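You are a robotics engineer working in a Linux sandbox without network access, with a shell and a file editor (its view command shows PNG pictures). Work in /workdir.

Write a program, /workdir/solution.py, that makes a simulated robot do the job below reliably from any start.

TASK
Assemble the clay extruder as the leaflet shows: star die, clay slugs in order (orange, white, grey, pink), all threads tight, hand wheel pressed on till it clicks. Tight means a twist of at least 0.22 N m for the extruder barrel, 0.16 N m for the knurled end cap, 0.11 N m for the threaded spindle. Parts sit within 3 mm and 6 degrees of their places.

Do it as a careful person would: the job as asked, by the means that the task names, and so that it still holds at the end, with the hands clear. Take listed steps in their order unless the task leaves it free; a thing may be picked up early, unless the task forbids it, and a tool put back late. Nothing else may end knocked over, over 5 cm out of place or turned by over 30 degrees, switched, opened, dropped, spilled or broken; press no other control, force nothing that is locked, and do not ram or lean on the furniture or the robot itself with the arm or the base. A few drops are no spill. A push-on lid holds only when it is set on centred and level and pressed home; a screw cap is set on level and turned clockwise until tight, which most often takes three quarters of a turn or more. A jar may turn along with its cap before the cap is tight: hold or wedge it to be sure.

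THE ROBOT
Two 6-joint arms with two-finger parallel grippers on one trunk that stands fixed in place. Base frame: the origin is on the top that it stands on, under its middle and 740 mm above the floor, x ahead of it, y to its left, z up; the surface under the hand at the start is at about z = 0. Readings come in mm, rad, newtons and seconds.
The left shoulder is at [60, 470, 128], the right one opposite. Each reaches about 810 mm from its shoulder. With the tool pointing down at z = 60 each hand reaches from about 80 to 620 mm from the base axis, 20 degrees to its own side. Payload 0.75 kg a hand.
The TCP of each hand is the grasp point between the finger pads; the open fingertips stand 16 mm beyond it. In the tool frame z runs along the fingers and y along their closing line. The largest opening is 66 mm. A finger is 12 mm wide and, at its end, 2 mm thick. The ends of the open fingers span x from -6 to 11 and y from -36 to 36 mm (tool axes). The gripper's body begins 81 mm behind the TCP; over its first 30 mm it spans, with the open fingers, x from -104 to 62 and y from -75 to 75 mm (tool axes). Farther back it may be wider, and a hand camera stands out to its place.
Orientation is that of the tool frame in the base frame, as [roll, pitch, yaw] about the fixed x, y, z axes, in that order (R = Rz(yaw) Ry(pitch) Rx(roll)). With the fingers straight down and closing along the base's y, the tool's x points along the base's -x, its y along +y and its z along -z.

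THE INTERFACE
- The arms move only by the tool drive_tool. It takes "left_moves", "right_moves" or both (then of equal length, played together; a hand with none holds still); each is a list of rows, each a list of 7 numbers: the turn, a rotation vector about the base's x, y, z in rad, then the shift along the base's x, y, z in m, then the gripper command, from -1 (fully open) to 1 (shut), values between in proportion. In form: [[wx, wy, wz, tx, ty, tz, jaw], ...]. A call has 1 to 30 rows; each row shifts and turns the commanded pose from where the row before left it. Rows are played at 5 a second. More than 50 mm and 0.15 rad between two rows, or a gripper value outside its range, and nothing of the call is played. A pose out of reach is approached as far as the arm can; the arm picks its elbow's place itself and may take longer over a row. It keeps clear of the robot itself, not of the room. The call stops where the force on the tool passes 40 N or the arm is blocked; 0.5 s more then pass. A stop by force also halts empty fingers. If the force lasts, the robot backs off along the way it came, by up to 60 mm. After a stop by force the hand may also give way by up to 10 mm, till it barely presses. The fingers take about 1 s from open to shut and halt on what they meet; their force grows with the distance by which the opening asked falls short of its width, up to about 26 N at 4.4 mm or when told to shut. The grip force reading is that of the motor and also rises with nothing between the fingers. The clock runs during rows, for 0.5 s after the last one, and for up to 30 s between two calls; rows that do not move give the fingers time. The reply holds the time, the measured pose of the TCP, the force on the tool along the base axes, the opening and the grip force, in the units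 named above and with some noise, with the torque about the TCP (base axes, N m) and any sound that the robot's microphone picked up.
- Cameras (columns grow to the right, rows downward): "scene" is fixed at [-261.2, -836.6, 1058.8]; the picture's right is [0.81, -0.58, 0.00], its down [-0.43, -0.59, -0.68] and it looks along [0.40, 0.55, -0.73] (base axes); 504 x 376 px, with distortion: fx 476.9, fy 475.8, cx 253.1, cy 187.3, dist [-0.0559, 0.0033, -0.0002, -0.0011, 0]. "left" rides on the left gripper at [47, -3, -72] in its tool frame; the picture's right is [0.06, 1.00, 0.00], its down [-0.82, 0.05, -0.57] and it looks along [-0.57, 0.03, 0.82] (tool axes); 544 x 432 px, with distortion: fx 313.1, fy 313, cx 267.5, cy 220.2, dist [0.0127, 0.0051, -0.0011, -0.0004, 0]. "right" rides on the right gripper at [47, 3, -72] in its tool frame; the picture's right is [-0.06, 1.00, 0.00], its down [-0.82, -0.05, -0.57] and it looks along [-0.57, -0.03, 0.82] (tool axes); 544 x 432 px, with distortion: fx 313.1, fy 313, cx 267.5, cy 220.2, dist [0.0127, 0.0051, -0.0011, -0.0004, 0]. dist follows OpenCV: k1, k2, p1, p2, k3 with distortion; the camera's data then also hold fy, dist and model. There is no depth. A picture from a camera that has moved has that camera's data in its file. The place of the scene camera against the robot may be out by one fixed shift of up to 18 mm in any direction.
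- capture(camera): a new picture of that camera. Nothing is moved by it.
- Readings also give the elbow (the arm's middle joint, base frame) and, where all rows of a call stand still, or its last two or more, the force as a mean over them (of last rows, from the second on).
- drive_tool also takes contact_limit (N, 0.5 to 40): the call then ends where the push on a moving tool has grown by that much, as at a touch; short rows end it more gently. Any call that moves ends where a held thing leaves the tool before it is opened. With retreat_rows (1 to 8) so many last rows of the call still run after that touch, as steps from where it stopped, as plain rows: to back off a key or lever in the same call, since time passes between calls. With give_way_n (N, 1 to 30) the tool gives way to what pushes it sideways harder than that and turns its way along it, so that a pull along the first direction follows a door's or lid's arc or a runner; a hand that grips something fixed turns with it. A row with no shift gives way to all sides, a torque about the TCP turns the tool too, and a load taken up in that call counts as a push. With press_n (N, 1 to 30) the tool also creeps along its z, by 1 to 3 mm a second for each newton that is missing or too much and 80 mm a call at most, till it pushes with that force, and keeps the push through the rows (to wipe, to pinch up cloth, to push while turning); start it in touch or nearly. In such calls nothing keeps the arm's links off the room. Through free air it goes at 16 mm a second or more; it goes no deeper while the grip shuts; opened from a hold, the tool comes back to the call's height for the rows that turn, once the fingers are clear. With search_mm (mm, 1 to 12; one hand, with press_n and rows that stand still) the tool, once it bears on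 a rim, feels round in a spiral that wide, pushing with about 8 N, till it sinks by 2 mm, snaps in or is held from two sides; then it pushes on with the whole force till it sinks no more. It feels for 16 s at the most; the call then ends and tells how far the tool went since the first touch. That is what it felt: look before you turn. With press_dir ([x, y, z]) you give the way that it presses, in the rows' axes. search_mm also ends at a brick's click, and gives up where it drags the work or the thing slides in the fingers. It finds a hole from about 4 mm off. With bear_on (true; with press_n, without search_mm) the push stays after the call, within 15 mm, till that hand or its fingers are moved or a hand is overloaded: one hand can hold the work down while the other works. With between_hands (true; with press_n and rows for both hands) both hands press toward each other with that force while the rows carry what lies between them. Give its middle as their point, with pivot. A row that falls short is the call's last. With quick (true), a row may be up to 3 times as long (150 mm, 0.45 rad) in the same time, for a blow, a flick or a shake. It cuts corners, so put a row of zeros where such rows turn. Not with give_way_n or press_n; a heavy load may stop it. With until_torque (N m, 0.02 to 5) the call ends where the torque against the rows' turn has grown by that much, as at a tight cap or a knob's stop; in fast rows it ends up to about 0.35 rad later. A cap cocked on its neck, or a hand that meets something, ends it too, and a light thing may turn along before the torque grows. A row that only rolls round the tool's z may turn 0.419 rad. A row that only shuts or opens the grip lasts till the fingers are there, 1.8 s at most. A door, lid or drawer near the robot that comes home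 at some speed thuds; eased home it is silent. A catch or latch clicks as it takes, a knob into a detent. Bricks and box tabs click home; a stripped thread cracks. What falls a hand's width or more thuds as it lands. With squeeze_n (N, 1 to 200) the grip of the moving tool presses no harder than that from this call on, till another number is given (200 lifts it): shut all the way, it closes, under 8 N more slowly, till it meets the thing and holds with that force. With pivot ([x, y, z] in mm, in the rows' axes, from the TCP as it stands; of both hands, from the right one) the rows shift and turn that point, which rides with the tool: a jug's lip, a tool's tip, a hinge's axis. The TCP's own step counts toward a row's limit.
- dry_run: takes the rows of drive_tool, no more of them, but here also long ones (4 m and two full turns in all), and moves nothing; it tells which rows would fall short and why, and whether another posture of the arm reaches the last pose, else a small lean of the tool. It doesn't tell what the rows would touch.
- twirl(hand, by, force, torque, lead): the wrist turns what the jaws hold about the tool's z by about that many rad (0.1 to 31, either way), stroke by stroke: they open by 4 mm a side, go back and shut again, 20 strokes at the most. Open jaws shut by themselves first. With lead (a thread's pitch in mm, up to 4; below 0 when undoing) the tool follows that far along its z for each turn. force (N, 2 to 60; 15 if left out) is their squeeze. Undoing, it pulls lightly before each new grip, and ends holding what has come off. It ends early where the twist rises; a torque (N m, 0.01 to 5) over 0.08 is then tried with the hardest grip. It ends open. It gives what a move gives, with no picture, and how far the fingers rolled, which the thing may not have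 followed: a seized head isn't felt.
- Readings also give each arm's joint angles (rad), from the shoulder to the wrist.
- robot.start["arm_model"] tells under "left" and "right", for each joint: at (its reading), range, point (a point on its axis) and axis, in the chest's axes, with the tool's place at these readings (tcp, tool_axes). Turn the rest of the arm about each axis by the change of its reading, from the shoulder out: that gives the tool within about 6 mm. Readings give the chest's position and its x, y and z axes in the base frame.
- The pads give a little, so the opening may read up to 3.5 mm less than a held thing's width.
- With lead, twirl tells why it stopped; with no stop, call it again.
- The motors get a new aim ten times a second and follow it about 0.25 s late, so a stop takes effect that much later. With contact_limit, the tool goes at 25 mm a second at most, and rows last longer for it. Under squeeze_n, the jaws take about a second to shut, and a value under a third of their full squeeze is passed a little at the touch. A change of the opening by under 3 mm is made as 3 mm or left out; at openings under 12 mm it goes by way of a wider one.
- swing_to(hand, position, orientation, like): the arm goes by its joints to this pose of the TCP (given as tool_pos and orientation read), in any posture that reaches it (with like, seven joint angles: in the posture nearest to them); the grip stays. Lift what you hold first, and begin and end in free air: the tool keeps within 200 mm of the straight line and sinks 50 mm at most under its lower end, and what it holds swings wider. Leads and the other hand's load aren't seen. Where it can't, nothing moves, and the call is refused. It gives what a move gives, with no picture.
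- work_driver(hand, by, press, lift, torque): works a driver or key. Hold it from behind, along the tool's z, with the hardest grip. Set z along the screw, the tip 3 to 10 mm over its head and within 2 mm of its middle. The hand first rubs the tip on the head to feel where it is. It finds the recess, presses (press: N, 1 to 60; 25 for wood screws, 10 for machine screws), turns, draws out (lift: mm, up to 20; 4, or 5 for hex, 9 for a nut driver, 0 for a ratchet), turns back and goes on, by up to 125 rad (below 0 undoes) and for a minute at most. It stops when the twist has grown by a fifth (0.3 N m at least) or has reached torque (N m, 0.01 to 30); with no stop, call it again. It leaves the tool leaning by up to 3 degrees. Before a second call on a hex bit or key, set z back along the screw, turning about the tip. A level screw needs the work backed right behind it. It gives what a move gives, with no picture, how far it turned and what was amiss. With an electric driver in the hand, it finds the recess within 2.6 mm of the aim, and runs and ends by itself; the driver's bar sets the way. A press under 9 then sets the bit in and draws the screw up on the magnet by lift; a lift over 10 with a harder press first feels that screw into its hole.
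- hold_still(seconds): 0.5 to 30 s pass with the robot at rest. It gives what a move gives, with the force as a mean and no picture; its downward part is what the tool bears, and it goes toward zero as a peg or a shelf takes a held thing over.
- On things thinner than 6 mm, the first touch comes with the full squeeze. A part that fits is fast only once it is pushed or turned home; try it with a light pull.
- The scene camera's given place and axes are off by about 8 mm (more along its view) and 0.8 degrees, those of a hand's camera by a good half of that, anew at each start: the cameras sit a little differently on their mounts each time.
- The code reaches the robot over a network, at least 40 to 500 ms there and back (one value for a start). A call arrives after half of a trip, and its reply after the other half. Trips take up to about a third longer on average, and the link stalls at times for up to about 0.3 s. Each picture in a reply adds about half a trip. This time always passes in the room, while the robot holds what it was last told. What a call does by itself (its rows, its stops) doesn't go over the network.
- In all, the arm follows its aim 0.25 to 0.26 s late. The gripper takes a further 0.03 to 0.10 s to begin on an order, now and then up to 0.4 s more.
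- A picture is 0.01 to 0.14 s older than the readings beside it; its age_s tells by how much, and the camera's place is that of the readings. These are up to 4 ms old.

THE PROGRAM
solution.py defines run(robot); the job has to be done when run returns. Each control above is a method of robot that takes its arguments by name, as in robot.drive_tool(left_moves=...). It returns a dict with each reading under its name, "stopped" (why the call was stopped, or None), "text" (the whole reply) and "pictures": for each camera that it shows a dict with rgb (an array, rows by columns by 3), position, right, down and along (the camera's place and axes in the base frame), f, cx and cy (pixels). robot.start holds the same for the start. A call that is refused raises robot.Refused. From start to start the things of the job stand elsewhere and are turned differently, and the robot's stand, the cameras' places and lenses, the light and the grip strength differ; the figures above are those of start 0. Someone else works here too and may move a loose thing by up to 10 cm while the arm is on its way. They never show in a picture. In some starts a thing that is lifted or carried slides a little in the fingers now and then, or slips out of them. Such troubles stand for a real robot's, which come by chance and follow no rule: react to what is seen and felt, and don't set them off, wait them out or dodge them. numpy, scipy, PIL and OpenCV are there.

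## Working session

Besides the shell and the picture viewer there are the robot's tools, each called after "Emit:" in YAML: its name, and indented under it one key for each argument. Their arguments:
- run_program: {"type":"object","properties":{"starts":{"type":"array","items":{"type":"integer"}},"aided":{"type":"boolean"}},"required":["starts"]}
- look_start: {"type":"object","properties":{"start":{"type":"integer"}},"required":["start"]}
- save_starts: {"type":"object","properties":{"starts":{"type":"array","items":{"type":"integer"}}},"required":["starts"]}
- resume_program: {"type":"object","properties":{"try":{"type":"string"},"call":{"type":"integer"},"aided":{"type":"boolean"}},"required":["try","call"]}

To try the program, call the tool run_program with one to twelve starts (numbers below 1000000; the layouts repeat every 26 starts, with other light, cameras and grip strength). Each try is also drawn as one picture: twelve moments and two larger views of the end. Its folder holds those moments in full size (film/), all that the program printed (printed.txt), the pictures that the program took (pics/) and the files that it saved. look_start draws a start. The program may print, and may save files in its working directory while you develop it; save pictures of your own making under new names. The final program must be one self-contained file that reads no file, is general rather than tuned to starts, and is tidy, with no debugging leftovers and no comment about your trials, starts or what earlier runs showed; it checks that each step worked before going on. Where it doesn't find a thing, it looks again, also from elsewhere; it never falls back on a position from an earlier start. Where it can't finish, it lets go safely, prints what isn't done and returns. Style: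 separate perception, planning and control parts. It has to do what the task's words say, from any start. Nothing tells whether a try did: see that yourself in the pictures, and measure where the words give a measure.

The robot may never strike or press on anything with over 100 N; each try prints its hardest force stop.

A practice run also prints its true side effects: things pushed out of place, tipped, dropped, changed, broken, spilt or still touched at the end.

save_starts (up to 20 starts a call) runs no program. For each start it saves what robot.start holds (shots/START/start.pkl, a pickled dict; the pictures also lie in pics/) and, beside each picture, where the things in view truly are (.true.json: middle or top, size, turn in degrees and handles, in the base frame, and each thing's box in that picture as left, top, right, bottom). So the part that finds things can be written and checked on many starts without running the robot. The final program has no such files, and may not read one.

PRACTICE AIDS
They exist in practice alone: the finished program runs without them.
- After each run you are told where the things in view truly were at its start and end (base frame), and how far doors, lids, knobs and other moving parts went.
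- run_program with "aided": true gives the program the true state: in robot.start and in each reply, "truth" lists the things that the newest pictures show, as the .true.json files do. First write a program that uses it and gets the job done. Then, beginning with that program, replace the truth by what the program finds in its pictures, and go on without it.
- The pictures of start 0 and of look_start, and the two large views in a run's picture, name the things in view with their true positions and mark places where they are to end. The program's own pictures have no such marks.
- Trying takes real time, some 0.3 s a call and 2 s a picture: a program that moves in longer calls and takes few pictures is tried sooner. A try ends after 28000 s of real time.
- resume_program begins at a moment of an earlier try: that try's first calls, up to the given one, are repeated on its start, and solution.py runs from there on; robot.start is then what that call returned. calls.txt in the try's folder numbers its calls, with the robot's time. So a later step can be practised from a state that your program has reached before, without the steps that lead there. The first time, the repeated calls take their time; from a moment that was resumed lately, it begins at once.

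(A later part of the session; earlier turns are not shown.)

View /workdir/out/a.png

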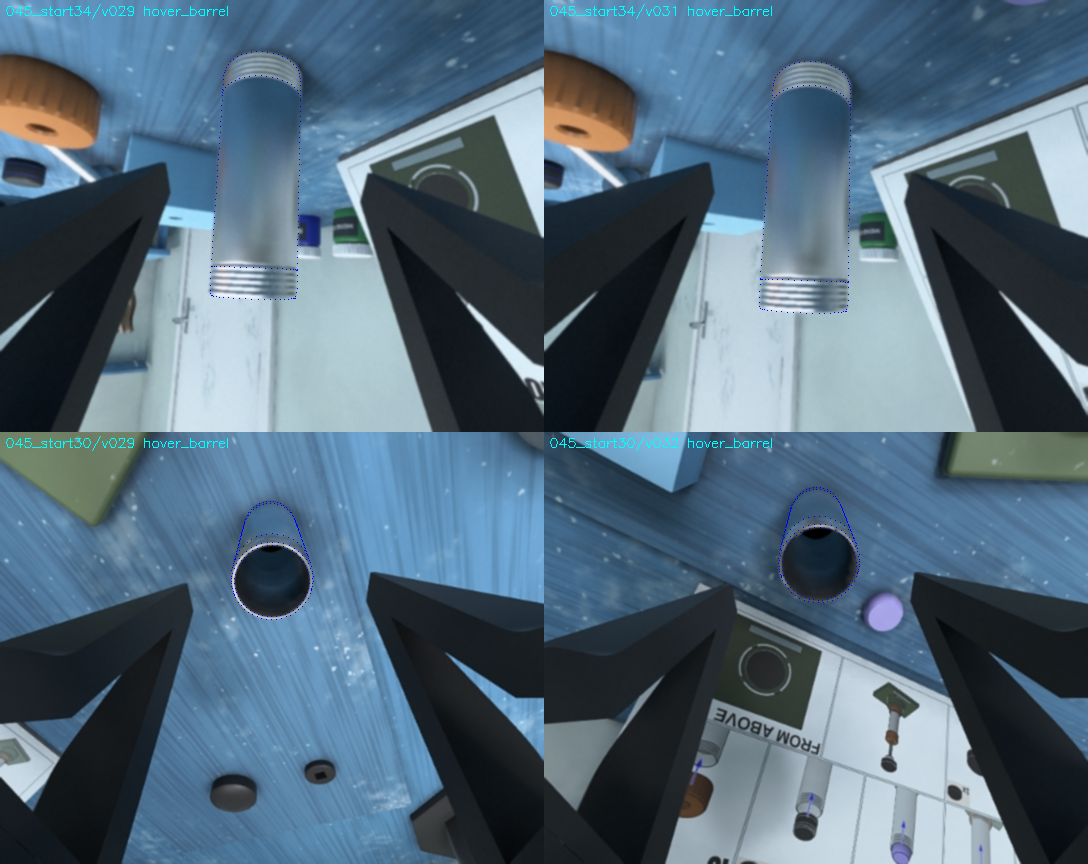

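```bash
cd /workdir/dev && grep -n "CHECKPOINT" ../runs/045_start33/log.txt | cut -c1-150; n=$(grep -n "CHECKPOINT" ../runs/045_start33/log.txt | tail -1 | cut -d: -f1); tail -n +$n ../runs/045_start33/log.txt | grep -v "settle\|fits" | cut -c1-250 | head -70
```

```text
2:CHECKPOINT s01 call 34 t 33.2 cpu 21 00:33:01
40:CHECKPOINT s02 call 72 t 160.3 cpu 24 00:34:27
72:CHECKPOINT s03 call 108 t 237.0 cpu 25 00:35:36
118:CHECKPOINT s04 call 161 t 352.6 cpu 27 00:37:30
303:CHECKPOINT s05 call 467 t 1073.7 cpu 50 00:52:31
CHECKPOINT s05 call 467 t 1073.7 cpu 50 00:52:31
DONE screw the barrel tight
relay orange slug tool [205.6 -47.1  22.3] tilt 35.0 yaw -176.4 held [10.   0.  17.9] tilt 55.0 yaw 180.0 51
hover orange slug right [238.5 -44.1  70.5] tilt 35.2 yaw -176.2 seen [187.6 -47.3  13.4] tilt 90.0 yaw 2.6 moved [ 0.33  0.94 -0.01] q 0.95 T[188, -48, 13] y-87 t90 [0, 27]
  gripped 26.4 4.5 held [ 9.7 -0.8 18. ] tilt 55.2 yaw -179.9 T[188, -49, 14] y-87 t90 [0, 27]
  in hand [ 8.9 -0.4 16.9] tilt 54.6 yaw 179.3 [-0.82 -0.   -0.58] 0.75 opening 26.4 at [187.7 -48.9  54.2] tilt 89.9 yaw -72.3 T[189, -49, 56] y-87 t90 [43, 70]
set down orange slug lying [175.7 -34.4  14.7] tilt 90.0 yaw -45.1 [163.9 -46.7  23.3] tilt 35.4 yaw 45.0
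  in hand [ 8.9 -0.2 16.7] tilt 54.7 yaw 179.0 [-0.82 -0.   -0.58] 0.74 opening 26.4 at [175.4 -32.   52.6] tilt 90.0 yaw -44.8 T[162, -39, 54] y135 t89 [40, 67]
relay orange slug tool [178.  -32.9  23.6] tilt 35.0 yaw -135.4 held [10.   0.  17.9] tilt 55.0 yaw 180.0 51
hover orange slug left [200.7  -6.9  64.1] tilt 35.0 yaw -135.6 seen [165.1 -47.5  14.4] tilt 90.0 yaw -44.0 moved [ 0.07 -1.52 -0.28] q 1.07 T[163, -41, 14] y136 t90 [0, 27]
  gripped 26.4 3.5 held [ 9.   0.5 18.7] tilt 55.0 yaw -180.0 T[163, -42, 13] y135 t90 [0, 27]
  in hand [ 7.7  0.5 19. ] tilt 55.2 yaw -179.7 [-0.82 -0.01 -0.57] 0.78 opening 26.4 at [163.  -46.2  52.1] tilt 90.0 yaw -51.5 T[162, -40, 52] y136 t90 [38, 65]
set down orange slug lying [174.1  26.9  14.7] tilt 90.0 yaw -30.9 [164.9  12.3  25.9] tilt 34.8 yaw 60.2
  in hand [ 7.5  0.4 19.2] tilt 55.5 yaw -179.6 [-0.82 -0.   -0.57] 0.69 opening 26.4 at [176.   26.2  50.5] tilt 88.9 yaw 103.6 T[165, 21, 50] y-30 t90 [36, 63]
relay orange slug tool [175.2  29.   23.6] tilt 35.0 yaw -121.2 held [10.   0.  17.9] tilt 55.0 yaw 180.0 51
hover orange slug left [189.4  54.5  73.2] tilt 34.9 yaw -121.3 seen [166.3  14.   14.5] tilt 90.0 yaw -30.5 moved [ 0.45  0.8  -0.21] q 0.89 T[163, 21, 13] y-30 t90 [0, 27]
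  gripped 26.5 3.4 held [10.  -0.3 17.6] tilt 55.2 yaw -179.8 T[164, 20, 13] y-31 t90 [0, 27]
  in hand [ 9.  -0.3 17.7] tilt 55.2 yaw -179.8 [-0.82  0.   -0.57] 0.68 opening 26.5 at [165.7  14.2  56.8] tilt 90.0 yaw -49.1 T[162, 22, 56] y-31 t90 [43, 70]
set down orange slug lying [174.   26.9  14.7] tilt 90.0 yaw 150.0 [165.5  11.6  24.2] tilt 34.8 yaw 60.0
  in hand [ 8.9 -0.4 18. ] tilt 55.7 yaw -179.8 [-0.83  0.01 -0.56] 0.69 opening 26.5 at [174.2  26.   44.7] tilt 89.0 yaw 106.0 T[163, 21, 44] y150 t90 [31, 58]
  TRUTH MOVED orange slug [162.0, 21.0, 16.0] 91 -> [155.0, 25.0, 14.0] 90 calls 511 512
relay orange slug tool [173.8  28.6  23.6] tilt 35.0 yaw -119.9 held [10.   0.  17.9] tilt 55.0 yaw 180.0 51
hover orange slug left [188.2  54.5  71.3] tilt 34.8 yaw -120.1 seen [160.3  16.   14.5] tilt 90.0 yaw 150.1 moved [-4.26  3.34 -0.17] q 0.90 T[157, 23, 14] y150 t90 [-4, 31]
  gripped 26.5 3.5 held [10.3  0.1 17.2] tilt 55.0 yaw 180.0 T[158, 23, 13] y150 t90 [-4, 31]
  in hand [ 9.7  0.2 17. ] tilt 55.7 yaw 179.9 [-0.83 -0.   -0.56] 0.69 opening 26.5 at [158.  17.  56.] tilt 89.1 yaw -150.4 T[155, 25, 55] y150 t90 [38, 73]
set down orange slug lying [174.   26.9  14.7] tilt 90.0 yaw -30.0 [165.1  11.8  23.3] tilt 34.3 yaw 60.0
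  in hand [ 9.5  0.1 17.1] tilt 55.7 yaw 180.0 [-0.83  0.01 -0.56] 0.69 opening 26.5 at [176.6  26.2  46.1] tilt 89.6 yaw 126.8 T[166, 21, 45] y-30 t89 [28, 63]
relay orange slug tool [175.8  28.   23.6] tilt 35.0 yaw -120.1 held [10.   0.  17.9] tilt 55.0 yaw 180.0 51
hover orange slug left [191.9  53.8  72.9] tilt 34.9 yaw -120.0 seen [166.9  13.1  14.5] tilt 90.0 yaw -30.3 moved [ 0.38  1.   -0.21] q 0.95 T[163, 20, 13] y-31 t90 [-4, 31]
  gripped 26.4 3.9 held [ 8.7  0.1 18.5] tilt 54.9 yaw 179.8 T[164, 20, 13] y-31 t90 [-4, 31]
  in hand [ 8.1  0.3 18.7] tilt 55.6 yaw 179.7 [-0.83 -0.01 -0.56] 0.72 opening 26.4 at [164.6  14.4  54.8] tilt 89.5 yaw -165.2 T[162, 22, 55] y-31 t90 [37, 72]
set down orange slug lying [174.1  26.9  14.7] tilt 90.0 yaw -30.9 [165.1  12.2  25.6] tilt 34.4 yaw 60.2
  in hand [ 7.9  0.1 18.9] tilt 55.6 yaw 179.8 [-0.83 -0.   -0.56] 0.71 opening 26.4 at [175.   26.4  47.2] tilt 89.7 yaw 82.3 T[164, 21, 47] y150 t91 [29, 64]
relay orange slug tool [175.9  31.   23.6] tilt 35.0 yaw -121.4 held [10.   0.  17.9] tilt 55.0 yaw 180.0 51
hover orange slug left [190.4  56.5  72.4] tilt 34.9 yaw -121.7 seen [168.   15.3  14.6] tilt 90.0 yaw -30.9 moved [ 1.49  0.14 -0.13] q 0.88 T[165, 23, 14] y149 t90 [-3, 31]
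  gripped 26.6 3.8 held [ 9.6  0.2 17.9] tilt 54.9 yaw -180.0 T[166, 22, 14] y149 t90 [-3, 31]
  in hand [ 8.5  0.3 17.7] tilt 55.4 yaw 180.0 [-0.82 -0.01 -0.57] 0.72 opening 26.6 at [166.2  16.4  54.5] tilt 89.7 yaw -77.0 T[164, 24, 55] y149 t90 [38, 73]
set down orange slug lying [174.   26.9  14.7] tilt 90.0 yaw -30.4 [165.2  12.3  24.4] tilt 34.6 yaw 60.1
  in hand [ 8.4  0.2 17.7] tilt 55.4 yaw -180.0 [-0.82  0.   -0.57] 0.70 opening 26.5 at [175.4  25.6  47.2] tilt 89.6 yaw 122.3 T[164, 20, 48] y-30 t90 [31, 65]
relay orange slug tool [173.9  27.9  23.6] tilt 35.0 yaw -120.6 held [10.   0.  17.9] tilt 55.0 yaw 180.0 51
hover orange slug left [190.6  53.7  72.1] tilt 35.0 yaw -120.1 seen [164.7  13.7  14.5] tilt 90.0 yaw -30.6 moved [ 0.05  1.63 -0.21] q 0.94 T[161, 21, 14] y-31 t90 [-3, 31]
  gripped 26.5 2.7 held [ 9.3  0.7 17.6] tilt 54.7 yaw 180.0 T[162, 19, 13] y-30 t90 [-4, 31]
  in hand [ 9.7  0.7 17.5] tilt 55.9 yaw -179.9 [-0.83 -0.01 -0.56] 0.72 opening 26.5 at [162.6  14.4  55.5] tilt 89.3 yaw -133.7 T[160, 22, 54] y-31 t90 [37, 72]
set down orange slug lying [174.1  26.9  14.7] tilt 90.0 yaw -30.7 [164.4  11.8  23.8] tilt 34.1 yaw 60.1
  in hand [ 9.6  0.7 17.5] tilt 55.9 yaw -179.9 [-0.83 -0.01 -0.56] 0.66 opening 26.5 at [175.6  25.4  47.8] tilt 89.0 yaw 84.6 T[164, 20, 47] y150 t91 [29, 64]
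relay orange slug tool [175.2  28.4  23.6] tilt 35.0 yaw -120.9 held [10.   0.  17.9] tilt 55.0 yaw 180.0 51
hover orange slug left [190.1  54.4  72. ] tilt 34.8 yaw -120.9 seen [166.   14.   14.6] tilt 90.0 yaw -30.2 moved [ 0.18  1.51 -0.11] q 0.90 T[163, 21, 14] y150 t90 [-4, 31]
  gripped 26.5 2.7 held [ 9.  -0.6 17.8] tilt 55.2 yaw 179.9 T[162, 21, 13] y149 t90 [-4, 31]
  in hand [ 8.7 -0.5 17.9] tilt 55.6 yaw 179.7 [-0.82  0.01 -0.57] 0.69 opening 26.5 at [163.7  15.3  55.3] tilt 89.6 yaw -151.0 T[160, 23, 55] y149 t90 [38, 73]
set down orange slug lying [175.6 -14.3  14.7] tilt 90.0 yaw 135.5 [163.8 -27.   24.5] tilt 34.4 yaw 44.9
  in hand [10.7 -0.6 14.4] tilt 55.3 yaw 179.8 [-0.82  0.01 -0.57] 0.65 opening 26.5 at [178.3 -16.7  50.4] tilt 89.6 yaw 117.7 T[166, -21, 45] y-46 t86 [27, 63]
TROUBLE put the orange slug in the orange slug could not be taken squarely 
TROUBLE put the orange slug in the left arm cannot reach [153. -40.  91.] 
TROUBLE put the orange slug in the left arm cannot reach [153. -40.  91.] 
TROUBLE put the orange slug in the left arm cannot reach [153. -41.  91.] 
TROUBLE put the orange slug in the left arm cannot reach [152. -41.  91.] 
TROUBLE put the orange slug in the left arm cannot reach [152. -41.  91.] 
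TROUBLE put the orange slug in the left arm cannot reach [153. -41.  91.] 
TROUBLE put the orange slug in the left arm cannot reach [152. -41.  91.] 
END {'holder': ([299.0, -155.0, 55.0], 0), 'star die': ([299.0, -155.0, 58.0], 0), 'orange slug': ([163.0, -19.0, 13.0], 90), 'white slug': ([287.0, -302.0, 17.0], 0), 'grey slug': ([146.0, -125.0, 8.0], 0), 'pink slug': ([494.0, 59.0, 17.0], 0), 'pi
```

```bash
cd /workdir/dev && for s in 28 38 26 35; do echo == $s; grep -n "DONE put the pink slug in" -A40 ../runs/045_start$s/log.txt | grep -v "fits" | cut -c1-230 | awk '/peek/{c++} c<1||/peek/&&c==1' | tail -9; done; cat src/20_robot.py; sed -n 1,200p harness.py 2>/dev/null | head -150
```

```text
== 28
273-  gripped 27.0 16.1 held [ 1.5 -0.5 23.4] tilt 0.0 yaw 179.8 T[339, -241, 18] y-90 t0 [9, 27]
275-  in hand [ 0.3 -0.2 22.3] tilt 0.2 yaw 179.6 [-0. -0. -1.] 0.79 opening 27.0 at [ 342.  -237.6   50.9] tilt 0.8 yaw 36.4 T[338, -242, 61] y-90 t0 [52, 70]
277-  in hand [ 0.3 -0.2 22.1] tilt 0.2 yaw 179.6 [-0.  0. -1.] 0.83 opening 27.0 at [243.7 -66.7 188.7] tilt 0.9 yaw 59.8 T[242, -71, 199] y-67 t1 [189, 208]
278-  aim barrel [275.5 -95.3  63.4] tilt 0.0 yaw 80.5 moved [-0.21 -0.4  -0.41] 0.76 T[274, -99, 110] y-88 t0 [63, 158]
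280-  in hand [ 0.7 -0.1 21.7] tilt 0.1 yaw 179.6 [-0.  0. -1.] 0.76 opening 27.0 at [273.8 -92.8 165.2] tilt 0.7 yaw 60.1 T[272, -97, 175] y-67 t0 [166, 184]
281-    settle right 0 [ 0.47  1.75 -3.91] [ 0.26  0.75 -0.33 -0.38  0.01  0.44] [-1  1  1  1 -1 -1]
282-    settle right 1 [-0.05  0.48 -0.36] [-0.18  0.47 -0.61  0.42  0.64 -0.07] [-1  1  1  1 -1 -1]
283-  lowered tool [275.6 -95.3 177.9] tilt 0.6 yaw -120.3 F [0.6, 0.2, 0.5] M [-0.04, 0.01, -0.03] op 27.0
284-  peek piston T[275, -98, 159] y-65 t19 [145, 174]
== 38
286-  in hand [-0.9 -0.2 23.1] tilt 0.3 yaw 179.9 [ 0. -0. -1.] 0.79 opening 27.0 at [ 288.6 -281.5   50.2] tilt 0.4 yaw 30.3 T[291, -280, 61] y58 t1 [52, 70]
288-  in hand [-0.8 -0.1 23. ] tilt 0.2 yaw 179.7 [ 0. -0. -1.] 0.87 opening 27.0 at [276.1 -97.6 183.5] tilt 0.2 yaw 59.9 T[278, -95, 193] y87 t1 [184, 202]
289-  aim barrel [ 311.8 -124.7   63.8] tilt 0.0 yaw 28.9 moved [0.01 0.15 0.46] 0.78 T[314, -122, 110] y-28 t0 [63, 158]
291-  in hand [-0.5  0.1 22.8] tilt 0.5 yaw 179.7 [ 0.   -0.01 -1.  ] 0.78 opening 27.0 at [ 312.4 -122.7  168.7] tilt 0.3 yaw 60.4 T[314, -120, 178] y88 t1 [169, 187]
292-    settle right 0 [ 0.46 -0.05 -4.35] [ 0.03  0.5   0.12 -0.15 -0.13  0.06] [-1  1  1 -1 -1  1]
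293-    settle right 1 [ 0.07  1.21 -1.54] [-0.1   0.27 -0.09  0.37 -0.13 -0.23] [-1  1  1 -1 -1  1]
294-    settle right 2 [0.68 0.12 1.15] [ 0.1   0.03 -0.26 -0.32  0.17  0.39] [-1  1  1 -1 -1  1]
295-  lowered tool [ 311.  -125.2  177.9] tilt 0.3 yaw -120.0 F [-0.3, 0.5, 1.5] M [-0.04, 0.04, 0.04] op 27.0
296-  peek piston T[315, -121, 159] y87 t17 [145, 173]
== 26
264-  in hand [-0.  -0.2 25.6] tilt 1.4 yaw -179.5 [ 0.01  0.02 -1.  ] 0.83 opening 27.0 at [ 275.9 -113.5  183.1] tilt 0.4 yaw 45.1 T[272, -112, 193] y99 t1 [184, 203]
265-  aim barrel [ 303.8 -148.9   63.5] tilt 0.0 yaw 80.6 moved [ 0.21  0.24 -0.14] 0.77 T[300, -147, 110] y-31 t0 [63, 158]
267-  in hand [ 0.3 -0.1 25.3] tilt 1.4 yaw -179.5 [ 0.01  0.02 -1.  ] 0.76 opening 27.0 at [ 304.8 -147.5  169.9] tilt 0.0 yaw 45.3 T[301, -146, 180] y99 t1 [170, 189]
268-    settle right 0 [ 1.82  2.   -3.05] [ 0.03  0.98 -0.75 -0.1   0.29 -0.02] [-1  1  1  1 -1 -1]
269-    settle right 1 [ 0.06 -0.89  1.76] [-0.07 -0.21 -0.05 -0.02  0.21 -0.12] [-1  1  1  1 -1 -1]
270-    settle right 2 [ 0.23  0.07 -1.04] [ 0.01  0.1   0.06 -0.05 -0.11  0.17] [-1  1  1  1 -1 -1]
271-  lowered tool [ 304.4 -148.8  182.3] tilt 1.5 yaw -134.4 F [-0.5, 0.2, 1.0] M [0.0, -0.03, -0.04] op 27.0
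272-  TRUTH MOVED piston [300.0, -147.0, 167.0] 1 -> [301.0, -147.0, 136.0] 0 calls 344 345
273-  peek piston T[301, -147, 136] y86 t0 [127, 145]
== 35
251-  in hand [-0.9  0.  23.4] tilt 1.1 yaw -179.9 [ 0.02 -0.   -1.  ] 0.75 opening 27.0 at [ 293.1 -103.   181.4] tilt 0.3 yaw 45.1 T[293, -101, 193] y-90 t0 [184, 202]
252-  aim barrel [ 319.3 -138.9   62.2] tilt 0.0 yaw 92.7 moved [ 0.16 -0.15 -0.25] 0.77 T[320, -136, 110] y-119 t0 [63, 158]
254-  in hand [-0.5 -0.  22.9] tilt 1.0 yaw -179.9 [ 0.02  0.   -1.  ] 0.75 opening 27.0 at [ 317.8 -138.3  168.3] tilt 0.4 yaw 45.1 T[318, -136, 179] y-89 t1 [170, 188]
255-    settle right 0 [ 0.22 -0.08 -2.26] [-0.16  0.51 -0.29  0.25  0.37 -0.05] [-1  1  1  1 -1 -1]
256-    settle right 1 [-0.71 -0.3  -0.19] [ 0.21  0.05 -0.03 -0.3   0.21  0.08] [-1  1  1  1 -1 -1]
257-    settle right 2 [-0.23  0.56  0.4 ] [-0.1  -0.02 -0.05  0.32 -0.03 -0.11] [-1  1  1  1 -1 -1]
258-  lowered tool [ 319.3 -139.4  177.2] tilt 1.1 yaw -134.9 F [0.2, 1.0, -0.1] M [-0.03, 0.0, -0.04] op 27.0
259-  TRUTH MOVED piston [320.0, -137.0, 165.0] 1 -> [319.0, -136.0, 136.0] 0 calls 331 332
260-  peek piston T[319, -136, 136] y-75 t0 [127, 145]

# ======================================================================================
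# Models: the robot
# ======================================================================================

SIDES = {"right": 1, "left": -1}
UPPER_ARM = np.array([60.0, 0.0, 300.0])
FOREARM, HAND = 300.0, 200.0
FULL_OPENING, FINGERTIP = 66.0, 16.0
PAD_X = 3.0  # the middle of the pads along the tool's x
# Outline of a shut finger as its camera sees it: front edge, tip and outer edge.
FINGER_OUTLINE = np.array([[-18.23, 4.61, -30], [-1.35, -0.13, 15.75], [8.78, 0.08, 16.41], [17.33, 23.12, -30]])


class Kinematics:
    """One arm's joints and its camera mount; calibration fills in offsets and mount."""

    def __init__(self, side, start):
        model = start["arm_model"][side]
        self.mirror = SIDES[side]
        self.shoulder = np.round(start["chest position"]) + model["point"][1]
        self.limits = np.delete(np.array(model["range"]), 2, axis=0)
        self.forget_calibration()

    def forget_calibration(self):
        self.offsets = np.zeros(6)  # true joint angles less the read ones
        roll = Rotation.from_euler("xyz", [-35.0, 0, 90 + 3.43 * self.mirror], degrees=True)
        self.mount = pose([47, 3 * self.mirror, -72], roll.as_matrix())

    def chain(self, q):
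        """Elbow, wrist and tool pose at joint angles q."""
        upper = rot_z(self.mirror * q[0]) @ rot_y(q[1])
        fore = upper @ rot_y(q[2])
        tool = fore @ rot_z(self.mirror * q[3]) @ rot_y(q[4]) @ rot_z(self.mirror * q[5])
        elbow = self.shoulder + upper @ UPPER_ARM
        wrist = elbow + FOREARM * fore[:, 2]
        return elbow, wrist, pose(wrist + HAND * tool[:, 2], tool)

    def tool(self, q):
        return self.chain(q)[2]

    def joints(self, T):
        """Joint angles for a tool pose, elbow up; None if it is too far away."""
        d = T[:3, 3] - HAND * T[:3, 2] - self.shoulder
        upper, bend = np.linalg.norm(UPPER_ARM), np.arctan2(UPPER_ARM[0], UPPER_ARM[2])
        cosine = (d @ d - upper ** 2 - FOREARM ** 2) / (2 * upper * FOREARM)
        if abs(cosine) > 1:
            return None
        knee, azimuth = np.arccos(cosine), np.arctan2(d[1], d[0])
        rise = np.arctan2(np.hypot(d[0], d[1]), d[2])
        rise -= np.arctan2(FOREARM * np.sin(knee), upper + FOREARM * np.cos(knee))
        W = (rot_z(azimuth) @ rot_y(rise + knee)).T @ T[:3, :3]
        return np.array([self.mirror * azimuth, rise - bend, knee + bend,
                         self.mirror * np.arctan2(W[1, 2], W[0, 2]), np.arccos(np.clip(W[2, 2], -1, 1)),
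                         self.mirror * np.arctan2(W[2, 1], -W[2, 0])])

    def to_limits(self, q):
        read = q - self.offsets
        return np.minimum(read - self.limits[:, 0], self.limits[:, 1] - read).min()

    def ease(self, q):
        """How far (rad) a posture is from joint limits, full stretch and a straight wrist."""
        if q is None:
            return -1.0
        return float(min(self.to_limits(q) - 0.08, q[2] - 0.5, q[4] - 0.3, 2.0 - abs(q[3]), q[0] + 0.6, 1.75 - q[0]))

    def reaches(self, T):
        return self.ease(self.joints(T)) > 0

    def bearing(self, point):
        """Direction and level distance of a point from the shoulder."""
        d = np.asarray(point)[:2] - self.shoulder[:2]
        return float(np.arctan2(d[1], d[0])), float(np.hypot(*d))

    def around_shoulder(self, azimuth, radius, height, turn=0.0, lean=0.0):
        """A tool pose given in polar terms; angles count towards the other arm."""
        azimuth, turn = self.mirror * azimuth, self.mirror * turn
        p = self.shoulder[:2] + radius * np.array([np.cos(azimuth), np.sin(azimuth)])
        return pose([*p, height], pointing_down(azimuth + turn, lean))

import pickle, os, sys, time, traceback
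np.set_printoptions(precision=2,suppress=True,linewidth=250)
_LOG=open('log.txt','a')
RESUME=None; STOP=None
def L(*a): print(*a,file=_LOG,flush=True)
SHORT={'cast extruder stand':'stand','six-sided die holder':'holder','orange clay slug':'orange slug','white clay slug':'white slug','grey clay slug':'grey slug','pink clay slug':'pink slug','extruder piston':'piston','extruder barrel':'barrel','knurled end cap':'cap','threaded spindle':'spindle','hand wheel':'wheel','extruder ware board':'board','spindle block':'block','clay extruder leaflet':'leaflet'}
class Spy:
    def __init__(s,robot,n=0):
        s.r=robot; s.n=n; s.start=robot.start; s.Refused=robot.Refused; s.truth={}; s.note(robot.start); s.raw=open('raw.txt','a')
    def note(s,rep):
        t=rep.get('truth') or []
        for th in (t if isinstance(t,list) else t['things']):
            n=SHORT.get(th['name'],th['name']); old=s.truth.get(n); th['call']=s.n; s.truth[n]=th
            job=s.__dict__.get('job')
            if old and job and n in job.scene.poses and n not in job.scene.assembled and np.linalg.norm(np.array(old['centre'])-th['centre'])>4 and np.linalg.norm(job.scene.middle(n)-th['centre'])>14:
                L('  TRUTH MOVED',n,old['centre'],old['tilt'],'->',th['centre'],th['tilt'],'calls',old['call'],s.n)
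    def __getattr__(s,k):
        if k.startswith('__'): raise AttributeError(k)
        f=getattr(s.r,k)
        def g(**kw):
            rep=f(**kw); s.n+=1; s.note(rep); s.last=rep
            opts={a:b for a,b in kw.items() if not a.endswith('_moves')}
            print('#',s.n,k,opts,[(a,len(b)) for a,b in kw.items() if a.endswith('_moves')],file=s.raw); print(rep.get('text'),file=s.raw,flush=True)
            if rep.get('stopped') and 'torque grew' not in rep['stopped']: L('  #%d'%s.n,k,opts,'STOPPED',rep['stopped'])
            if rep.get('heard'): L('  #%d'%s.n,'HEARD',rep['heard'])
            return rep
        return g
def save(job,label):
    d=dict(job.__dict__); d['robot']=None; d['fitter']=job.fitter.side; d['scene']=job.scene.__dict__
    d['arms']={s:a.__dict__|{'kin':a.kin.__dict__,'robot':None,'reply':{k:v for k,v in a.reply.items() if k!='pictures'}} for s,a in job.arms.items()}
    pickle.dump((job.robot.n,d,job.robot.truth),open(label+'.ck','wb'))
    L('CHECKPOINT',label,'call',job.robot.n,'t',job.fitter.reply.get('time_s'),'cpu %.0f'%time.process_time(),time.strftime('%X'))
def restore(robot,path):
    n,d,truth=pickle.load(open('/workdir/runs/'+path+'.ck','rb')); robot.n=n; robot.truth=truth
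    def mk(c,dd): o=c.__new__(c); o.__dict__.update(dd); return o
    job=mk(Assembly,d); job.robot=robot; job.scene=mk(Scene,d['scene'])
    job.arms={s:mk(Arm,a) for s,a in d['arms'].items()}; job.fitter=job.arms[d['fitter']]
    for a in job.arms.values(): a.kin=mk(Kinematics,a.kin); a.robot=robot
    return job
def dev_job(job):
    job.done=0
    if RESUME: job=restore(job.robot,RESUME)
    job.robot.job=job
    return job
class Enough(BaseException): pass
def dev_done(job,words):
    job.done+=1; save(job,'s%02d'%job.done); L('DONE',words)
    if STOP and job.done>=STOP: job.attempt=lambda *a: False
def dev_end(job):
    L('END',{n:(t['centre'],t['tilt']) for n,t in job.robot.truth.items() if n in PARTS},'t',job.fitter.reply.get('time_s'))
def P(T): return '%s tilt %.1f yaw %.1f'%(np.round(T[:3,3],1),np.degrees(min(tilt_of(T),np.pi-tilt_of(T))),np.degrees(yaw_of(T)))
_N=[0]
def pic_of(view): return dict(rgb=view.rgb,f=view.focal[0],fy=view.focal[1],cx=view.middle[0]+.5,cy=view.middle[1]+.5,dist=view.dist)
def show(view,items,label):
    _N[0]+=1; pic=pic_of(view); pic['rgb']=cv2.imencode('.png',view.rgb)[1]
    pickle.dump((label,pic,view.kin.__dict__,view.read_joints,view.opening,[(next((n for n in SHAPES if SHAPES[n] is s),None),T) for s,T in items],dict(_TRUTH[0])),open('v%03d_%s.pkl'%(_N[0],label.replace(' ','_')),'wb'))
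_TRUTH=[{}]
def keep_views(job,views,label):
    _N[0]+=1; out=[]
    for v in views:
        pic=pic_of(v); pic['rgb']=cv2.imencode('.png',v.rgb)[1]; out.append((job.arm_of(v.kin).side,pic,v.read_joints,v.opening))
    start={k:v for k,v in job.robot.start.items() if k!='pictures'}
    pickle.dump((start,out,{s:a.kin.__dict__ for s,a in job.arms.items()},job.scene.__dict__,job.robot.truth),open('w%03d_%s.pkl'%(_N[0],label),'wb'))
def report(job,names):
    sc=job.scene; truth=job.robot.truth
    d={n:sc.middle(n)-truth[n]['centre'] for n in sc.poses if n in truth and n in TINTS and n!='leaflet'}
    sh=np.median(list(d.values()),0)*[1,1,0] if d else 0
    L('FOUND shift',sh,'; '.join('%s %s'%(n,'MISSING' if n not in sc.poses else 'q%.2f %s'%(sc.quality.get(n,0),'' if n in d and np.linalg.norm(d[n]-sh)<3.5 else '!!%s at %s'%(np.round(d[n]-sh) if n in d else '',np.round(sc.middle(n))))) for n in names))
def tr(job,n):
    _TRUTH[0]=job.robot.truth; t=job.robot.truth.get(n)
    return '' if not t else 'T%s y%d t%d %s%s'%([int(c) for c in t['centre']],t['yaw'],t['tilt'],[int(c) for c in t['foot_top_z']],'' if t['call']>=job.robot.n-1 else ' old')
def rd(arm): return 'tool %s F %s M %s op %.1f'%(P(arm.tool),arm.reply.get(arm.side+'_mean force',arm.reply[arm.side+'_force']),arm.reply[arm.side+'_moment'],arm.opening)
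```

```bash
cd /workdir/dev && grep -n "DONE put the grey slug in" -A32 ../runs/045_start36/log.txt | grep -v "fits\|settle" | cut -c1-230 | head -22; echo; grep -n "star die does not" -B16 ../runs/045_start36/log.txt | grep -v "fits" | cut -c1-230; echo;  grep -n "stuck above" -B14 -A3 ../runs/045_start28/log.txt | grep -v "fits" | cut -c1-200; echo; grep -n "no free way" -B8 -A4 ../runs/045_start27/log.txt | grep -v "fits" | cut -c1-220; grep END ../runs/045_start{28,38,36}/log.txt | cut -c1-420
```

```text
297:DONE put the grey slug in
298-  peek pink slug T[170, 2, 8] y-10 t0 [0, 16]
299-  in tube pink slug [  0.    0.5 -17. ] 0.80
304-NUDGE pink slug 0.0 T[170, 2, 8] y-10 t0 [0, 16]
305-TROUBLE put the pink slug in the pink slug is not in the barrel 
306-FOUND shift [0.98 2.76 0.  ] stand q0.82 ; block q0.94 ; cap q0.97 ; pink slug q0.63 ; wheel q1.22 ; square die q0.94 !![-4. -2. -1.] at [287. 323.  13.]; piston q1.08 ; spindle q0.48 
307-hover pink slug right [164.4   5.5  67.7] tilt 0.8 yaw -107.7 seen [168.5   4.2   0. ] tilt 0.0 yaw 71.9 moved [-0.53  0.84 -0.02] q 0.90 T[170, 2, 8] y-10 t0 [0, 16]
309-  gripped 26.7 3.9 held [ 1.9  0.5 20.8] tilt 0.5 yaw 179.8 T[171, 2, 8] y-10 t0 [0, 16]
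311-  in hand [-0.3  0.2 19.1] tilt 1.0 yaw 179.9 [-0.02 -0.   -1.  ] 0.59 opening 26.7 at [170.2   3.3  40. ] tilt 1.9 yaw 72.0 T[171, 2, 48] y-10 t1 [40, 56]
313-  in hand [ 0.1  0.1 18.6] tilt 1.3 yaw -180.0 [-0.02 -0.   -1.  ] 0.68 opening 26.7 at [243.4 -98.9 188.7] tilt 0.5 yaw 60.1 T[243, -101, 197] y-22 t2 [188, 205]
314-  aim barrel [ 280.3 -131.    63.8] tilt 0.0 yaw 90.1 moved [-0.95 -1.83 -0.12] 0.77 T[280, -133, 110] y60 t0 [63, 158]
316-  in hand [ 0.2  0.2 18.6] tilt 1.8 yaw 179.9 [-0.03 -0.01 -1.  ] 0.71 opening 26.7 at [ 280.7 -132.5  171.7] tilt 0.7 yaw 60.0 T[281, -134, 180] y-22 t2 [171, 188]
320-  lowered tool [ 280.3 -131.7  175.9] tilt 1.8 yaw -120.2 F [0.8, 0.6, 1.7] M [-0.03, 0.05, 0.04] op 26.7
321-  TRUTH MOVED pink slug [281.0, -133.0, 165.0] 2 -> [280.0, -132.0, 119.0] 0 calls 625 626
322-  peek pink slug T[280, -132, 119] y-24 t0 [111, 127]
323-  in tube pink slug [-0.5  0.  -2. ] 0.74
324-CHECKPOINT s09 call 629 t 1189.0 cpu 65 00:54:45
325-DONE put the pink slug in
326-hover piston right [ 360.4 -226.4   91.4] tilt 0.5 yaw 168.2 seen [ 359.  -229.1    8.9] tilt 0.0 yaw -12.1 moved [ 0.03  0.25 -0.11] q 1.15 T[358, -232, 18] y-63 t0 [9, 27]
328-  gripped 26.9 16.7 held [ 1.3  0.2 22.5] tilt 0.2 yaw -179.9 T[358, -233, 18] y-62 t0 [9, 27]

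85-    settle right 1 [-1.64  1.01  1.39] [ 0.21 -0.14 -0.02 -0.03 -0.01  0.19] [ 1  1  1  1 -1 -1]
86-    settle right 2 [ 0.07 -0.09 -0.92] [ 0.03  0.19 -0.17 -0.11  0.15  0.09] [ 1  1  1  1 -1 -1]
87-  gripped 33.1 16.5 held [ 1.6 -0.1 21.4] tilt 0.2 yaw -180.0 T[249, 39, 14] y-136 t0 [9, 18]
89-  in hand [-1.2  0.1 18.3] tilt 1.7 yaw -180.0 [ 0.03 -0.01 -1.  ] 0.68 opening 33.1 at [248.1  41.   46.5] tilt 0.7 yaw 72.4 T[249, 39, 52] y-136 t1 [47, 56]
91-  in hand [-0.7 -0.  17.7] tilt 1.1 yaw -179.9 [ 0.02 -0.01 -1.  ] 0.77 opening 33.1 at [242.4 -99.7 105.4] tilt 0.4 yaw 59.9 T[243, -102, 110] y-148 t1 [105, 115]
92-  aim holder [ 280.2 -131.1   37.1] tilt 0.0 yaw 91.6 moved [ 0.17 -0.2   0.07] 0.73 T[280, -133, 55] y-90 t0 [37, 72]
94-  in hand [-0.5  0.  17.4] tilt 0.8 yaw -179.9 [ 0.01 -0.01 -1.  ] 0.78 opening 33.1 at [ 281.5 -133.1   83.8] tilt 0.6 yaw 59.9 T[282, -135, 88] y-148 t0 [83, 92]
95-    settle right 0 [-0.5  -1.05 -4.91] [-0.08  0.38  0.46  0.13 -0.49 -0.15] [-1  1  1 -1 -1  1]
96-    settle right 1 [-0.94  0.21 -1.2 ] [ 0.11  0.07  0.15  0.03 -0.16  0.31] [-1  1  1 -1 -1  1]
97-    settle right 2 [1.05 0.02 0.  ] [-0.17  0.14 -0.2   0.09  0.12 -0.17] [-1  1  1 -1 -1  1]
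98-    settle right 3 [-0.47  0.19  0.51] [ 0.08 -0.25  0.25 -0.01 -0.3  -0.11] [-1  1  1 -1 -1  1]
99-  lowered tool [ 280.3 -131.5   90. ] tilt 0.9 yaw -120.1 F [-0.2, 0.3, 0.8] M [0.03, 0.05, 0.05] op 33.1
100-  die in by 1.2539178591323719 tool [ 279.8 -132.6   88.2] tilt 1.1 yaw -120.3 F [0.27, 0.79, 2.83] M [-0.02, 0.04, 0.01] op 33.1
101:TROUBLE put the star die in the star die does not go into the holder 

61-  in hand [ 0.6 -0.8 35.7] tilt 2.1 yaw -179.8 [-0.01  0.03 -1.  ] 0.80 opening 43.1 at [249.2  61.5  51.2] tilt 1.6 yaw 73.4 T[249, 58, 70] y-102 t0 [52, 87]
62-  shine 2163.7373428344727 0.5427322387695312 35
63-  hex yaw 48.4 T[249, 58, 70] y-102 t0 [52, 87]
65-  in hand [ 0.7 -1.  35.6] tilt 2.4 yaw 145.1 [-0.01  0.04 -1.  ] 0.82 opening 43.1 at [234.1 -80.5  83.9] tilt 0.6 yaw 111.7 T[232, -84, 102] y-99 t2 [83, 120]
66-  aim stand [277.4 -94.8   6.3] tilt 0.0 yaw 82.2 moved [ 0.65 -0.02 -1.15] 0.49 T[275, -99, 31] y82 t0 [9, 53]
68-  in hand [ 1.1 -0.9 35.4] tilt 2.4 yaw 145.1 [-0.02  0.04 -1.  ] 0.80 opening 43.1 at [277.8 -94.7  64. ] tilt 0.1 yaw 112.3 T[276, -99, 81] y-98 t2 [63, 100]
69-    settle right 0 [-0.68 -1.77 -0.68] [-0.06  0.12 -0.05  0.02  0.49  0.4 ] [-1  1  1  1 -1 -1]
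70-    settle right 1 [ 0.6  -0.52  0.31] [-0.12 -0.41  0.57  0.05 -0.65 -0.27] [-1  1  1  1 -1 -1]
71-    settle right 2 [-0.15  0.25 -0.75] [ 0.1   0.11 -0.02 -0.12 -0.04  0.14] [-1  1  1  1 -1 -1]
72-  lowered tool [278.2 -94.8  88.4] tilt 2.5 yaw -102.8 F [-1.0, 0.6, 0.0] M [-0.04, 0.02, -0.03] op 43.1
73-  holder 3.6475385086963357 tool [278.  -94.6  73.3] tilt 2.8 yaw -102.8 F [-0.74, 1.18, 5.33] M [0.05, -0.07, -0.05] op 43.1
74-  gauge holder [-0.47 -0.31  2.57] was 0.0 0.77 T[275, -99, 55] y-98 t0 [37, 72]
75:TROUBLE seat the die holder the holder has stuck above its seat 
76-FOUND shift [ 3.25  4.21 -0.  ] stand q0.96 ; block q1.03 ; cap q0.95 ; star die q0.91 ; orange slug q0.75 ; pink slug q0.86 ; wheel q1.21 !![-4. -0.  0.] at [369. 281.  19.]; square die q0.84 !![-
77-hover holder right [279.8 -96.5 128.6] tilt 1.1 yaw -121.5 seen [276.3 -94.9  40.6] tilt 0.0 yaw 58.4 moved [ 0.68 -1.83 -0.29] q 0.54 T[275, -99, 55] y-98 t0 [37, 72]
78-    settle right 0 [ 1.66 -0.63 -1.67] [-0.34  0.45 -0.35  0.25  0.36 -0.23] [-1  1  1  1 -1  1]

371-    settle right 0 [ 0.29 -2.71  1.01] [-0.26 -0.26  0.18  0.09  0.36 -0.04] [-1  1  1 -1 -1 -1]
372-    settle right 1 [-0.97  0.87  0.3 ] [ 0.11  0.07 -0.15  0.13  0.13  0.32] [-1  1  1 -1 -1 -1]
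373-    settle right 2 [ 1.41 -0.53 -0.89] [-0.13  0.23 -0.15 -0.14  0.15 -0.22] [-1  1  1 -1 -1 -1]
374-    settle right 3 [-0.18 -0.73  1.36] [-0.07 -0.41  0.32  0.09 -0.26 -0.03] [-1  1  1 -1 -1 -1]
375-  twists [-0.03  0.04 -0.07 -0.04  0.03  0.17  0.22  0.32  0.36  0.42] friction 0.07 most 0.36 T[283, -103, 159] y-159 t0 [148, 171]
376-CHECKPOINT s11 call 485 t 971.4 cpu 40 00:52:49
377-DONE screw the cap tight
378-relay spindle tool [ 371.6 -206.6   30. ] tilt 28.6 yaw 79.4 held [-69.9   0.   56. ] tilt 55.0 yaw 180.0 52
379:TROUBLE screw the spindle tight no free way was found for the hand 
380-FOUND shift [-6.85  1.27  0.  ] stand q0.87 ; block q0.91 ; wheel q1.22 !![ 3. -3. -0.] at [373. 291.  19.]; square die q0.93 !![ 2. -3. -1.] at [286. 322.  13.]; spindle q0.49 
381-relay spindle tool [ 371.7 -207.2   29.4] tilt 28.7 yaw 79.4 held [-69.9   0.   56. ] tilt 55.0 yaw 180.0 52
382-hover spindle right [ 374.6 -182.3   74.1] tilt 28.7 yaw 79.6 seen [ 360.  -294.9   13.7] tilt 83.7 yaw -99.4 moved [ 4.47 -0.99 -0.14] q 0.60 T[373, -241, 20] y-95 t84 [0, 40]
383-    settle right 0 [-1.31 -0.27 -4.01] [ 0.08  0.48  0.13  0.05 -0.11  0.19] [-1  1  1 -1 -1  1]
../runs/045_start28/log.txt:END {'holder': ([275.0, -99.0, 55.0], 0), 'star die': ([274.0, -98.0, 58.0], 0), 'orange slug': ([275.0, -98.0, 71.0], 0), 'white slug': ([274.0, -98.0, 87.0], 0), 'grey slug': ([275.0, -99.0, 103.0], 0), 'pink slug': ([274.0, -98.0, 119.0], 0), 'piston': ([275.0, -99.0, 136.0], 0), 'barrel': ([275.0, -99.0, 110.0], 0), 'cap': ([275.0, -99.0, 159.0], 0), 'spindle': ([275.0, -99.0, 200.0], 
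../runs/045_start38/log.txt:END {'holder': ([314.0, -122.0, 55.0], 0), 'star die': ([314.0, -122.0, 58.0], 0), 'orange slug': ([315.0, -121.0, 71.0], 0), 'white slug': ([315.0, -121.0, 87.0], 0), 'grey slug': ([314.0, -121.0, 103.0], 0), 'pink slug': ([315.0, -122.0, 119.0], 0), 'piston': ([314.0, -122.0, 136.0], 0), 'barrel': ([314.0, -122.0, 110.0], 0), 'cap': ([314.0, -122.0, 159.0], 0), 'spindle': ([314.0, -122.0
../runs/045_start36/log.txt:END {'holder': ([280.0, -133.0, 55.0], 0), 'star die': ([280.0, -133.0, 58.0], 0), 'orange slug': ([279.0, -133.0, 71.0], 0), 'grey slug': ([279.0, -134.0, 103.0], 0), 'pink slug': ([279.0, -134.0, 119.0], 0), 'piston': ([280.0, -133.0, 136.0], 0), 'barrel': ([280.0, -133.0, 110.0], 0), 'cap': ([280.0, -133.0, 159.0], 0), 'spindle': ([280.0, -133.0, 200.0], 0), 'wheel': ([280.0, -133.0, 25
```

```bash
cd /workdir/dev && cp -r src src_ctx9a && cat q1.py; cat build.py ed.py; grep -n "CHECKPOINT s09\|CHECKPOINT s10" ../runs/045_start{28,38}/log.txt; grep -n "FOUND" ../runs/045_start36/log.txt | cut -c1-400 | head -8; sed -n 1,184p src/10_geometry.py | grep -n "^def \|^class " 
```

```text
import dataclasses
def run(robot):
    PARTS['star die']=dataclasses.replace(PARTS['star die'],tips=4.5)
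    robot=Spy(robot); job=dev_job(Assembly(robot)); arm=job.fitter; sc=job.scene; n='star die'
    job.fetch(n)
    for e in ((0,0),(0,1.2),(0,-1.2),(1.2,0),(-1.2,0),(0,2.2),(0,-2.2),(2.2,0),(-2.2,0)):
        place=job.aim(arm,'holder',[rot_z(s) for s in SPINS])
        if not held_squarely(n,arm.held):
            job.set_down(arm); job.fetch(n); place=job.aim(arm,'holder',[rot_z(s) for s in SPINS])
        tool=place@inverse(arm.held); p2=shifted(place,tool[:3,:3]@[*e,0])
        job.lower(arm,p2,1.0)
        def st(tag): L('==',e,tag,np.round(tool[:3,:3].T@(arm.carried-place)[:3,3]*[1,1,-1],1),'tilt %.1f'%np.degrees(tilt_of(arm.carried)),rd(arm),tr(job,n),tr(job,'holder'))
        st('over')
        arm.press(2); st('pressed')
        job.check_hold(arm); st('seen')
        arm.turn(0.2,0.05,rest=2,press_n=2); st('turned')
        job.check_hold(arm); st('seen')
        arm.glide(shifted(arm.tool,25*UP))
import sys,glob
# build.py              final build (no #DEV lines)
# build.py dev [RESUME=..] [STOP=n] [file.py ...]   with harness
txt=''.join(open(f).read() for f in sorted(glob.glob('/workdir/dev/src/*.py')))
open('/workdir/dev/lib.py','w').write('def L(*a): pass\ndef P(T): return ""\n'+txt)
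if not sys.argv[1:]: txt=''.join(l for l in txt.splitlines(True) if not l.rstrip().endswith('#DEV'))
else:
    txt+='\n\n'+open('/workdir/dev/harness.py').read()
    for a in sys.argv[2:]:
        if a.endswith('.py'): txt+='\n\n'+open(a).read()
        else: k,v=a.split('='); txt+='\n%s=%s\n'%(k,v if v.isdigit() else repr(v))
open('/workdir/solution.py','w').write(txt)
def sub(f,a,b,c=1):
    f='/workdir/dev/src/'+[x for x in __import__('os').listdir('/workdir/dev/src') if x.startswith(f)][0] if f.isdigit() else f
    s=open(f).read(); assert a in s,(f,a); open(f,'w').write(s.replace(a,b,c))
def cut(f,a,b,new):
    """replace from a up to (not including) b"""
    f='/workdir/dev/src/'+[x for x in __import__('os').listdir('/workdir/dev/src') if x.startswith(f)][0] if f.isdigit() else f
    s=open(f).read(); i=s.index(a); j=s.index(b,i+1) if b else len(s); open(f,'w').write(s[:i]+new+s[j:])
../runs/045_start28/log.txt:269:CHECKPOINT s09 call 369 t 715.9 cpu 42 00:46:15
../runs/045_start28/log.txt:386:CHECKPOINT s10 call 853 t 1547.8 cpu 73 00:58:51
../runs/045_start38/log.txt:269:CHECKPOINT s09 call 336 t 689.7 cpu 33 00:45:28
../runs/045_start38/log.txt:314:CHECKPOINT s10 call 396 t 810.6 cpu 35 00:47:28
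1:FOUND shift [-0.17  1.46 -0.  ] stand q0.57 ; block q0.98 ; holder q0.64 ; cap q0.94 ; star die MISSING; orange slug q0.38 ; pink slug MISSING; wheel q1.21 ; square die q0.94 ; piston q1.09 ; white slug q0.89 ; grey slug q0.75 !![183. 280.   4.] at [381. 178.  17.]; barrel q0.61 ; spindle q0.43 
2:FOUND shift [-0.46  1.45 -0.  ] star die q0.59 ; pink slug MISSING
3:FOUND shift [-0.46  1.45 -0.  ] pink slug MISSING
35:FOUND shift [ 0.27  2.86 -0.  ] stand q0.82 
108:FOUND shift [1.14 1.27 0.  ] stand q0.82 ; block q0.99 ; cap q0.97 ; star die q0.88 ; orange slug q0.47 ; pink slug MISSING; wheel q1.22 ; square die q0.93 !![-3. -1. -1.] at [288. 323.  13.]; piston q1.08 ; white slug q0.90 ; grey slug q0.70 !![181. 279.   4.] at [380. 176.  17.]; barrel q0.50 ; spindle q0.46 
109:FOUND shift [1.14 1.27 0.  ] pink slug MISSING
110:FOUND shift [1.14 1.27 0.  ] pink slug MISSING
260:FOUND shift [0.16 1.73 0.  ] grey slug q0.73 !![-27. 103.  -5.] at [170.   1.   8.]
20:class Trouble(Exception):
32:def rot_y(a):
37:def rot_z(a):
42:def rot_vec(w):
46:def vec_rot(R):
50:def pose(p=(0, 0, 0), R=np.eye(3)):
56:def inverse(T):
60:def apply(T, points):
64:def shifted(T, by):
68:def unit(v):
72:def angle_between(a, b):
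76:def wrap(a, period=2 * np.pi):
80:def turn_onto(a, b):
88:def between(a, b, step):
95:def spun(T, angle, about):
100:def yaw_of(T):
104:def tilt_of(T):
108:def on_end(T):
112:def pointing_down(yaw, lean=0.0):
118:def ring(radius, z, sides=48):
124:def edge_pieces(a, b, normal, other_normal):
131:class Solid:
173:def turned(profile, rims=(), bands=()):
179:def cylinder(radius, low, high):
183:def box(x_range, y_range, z_range, rims=()):
```

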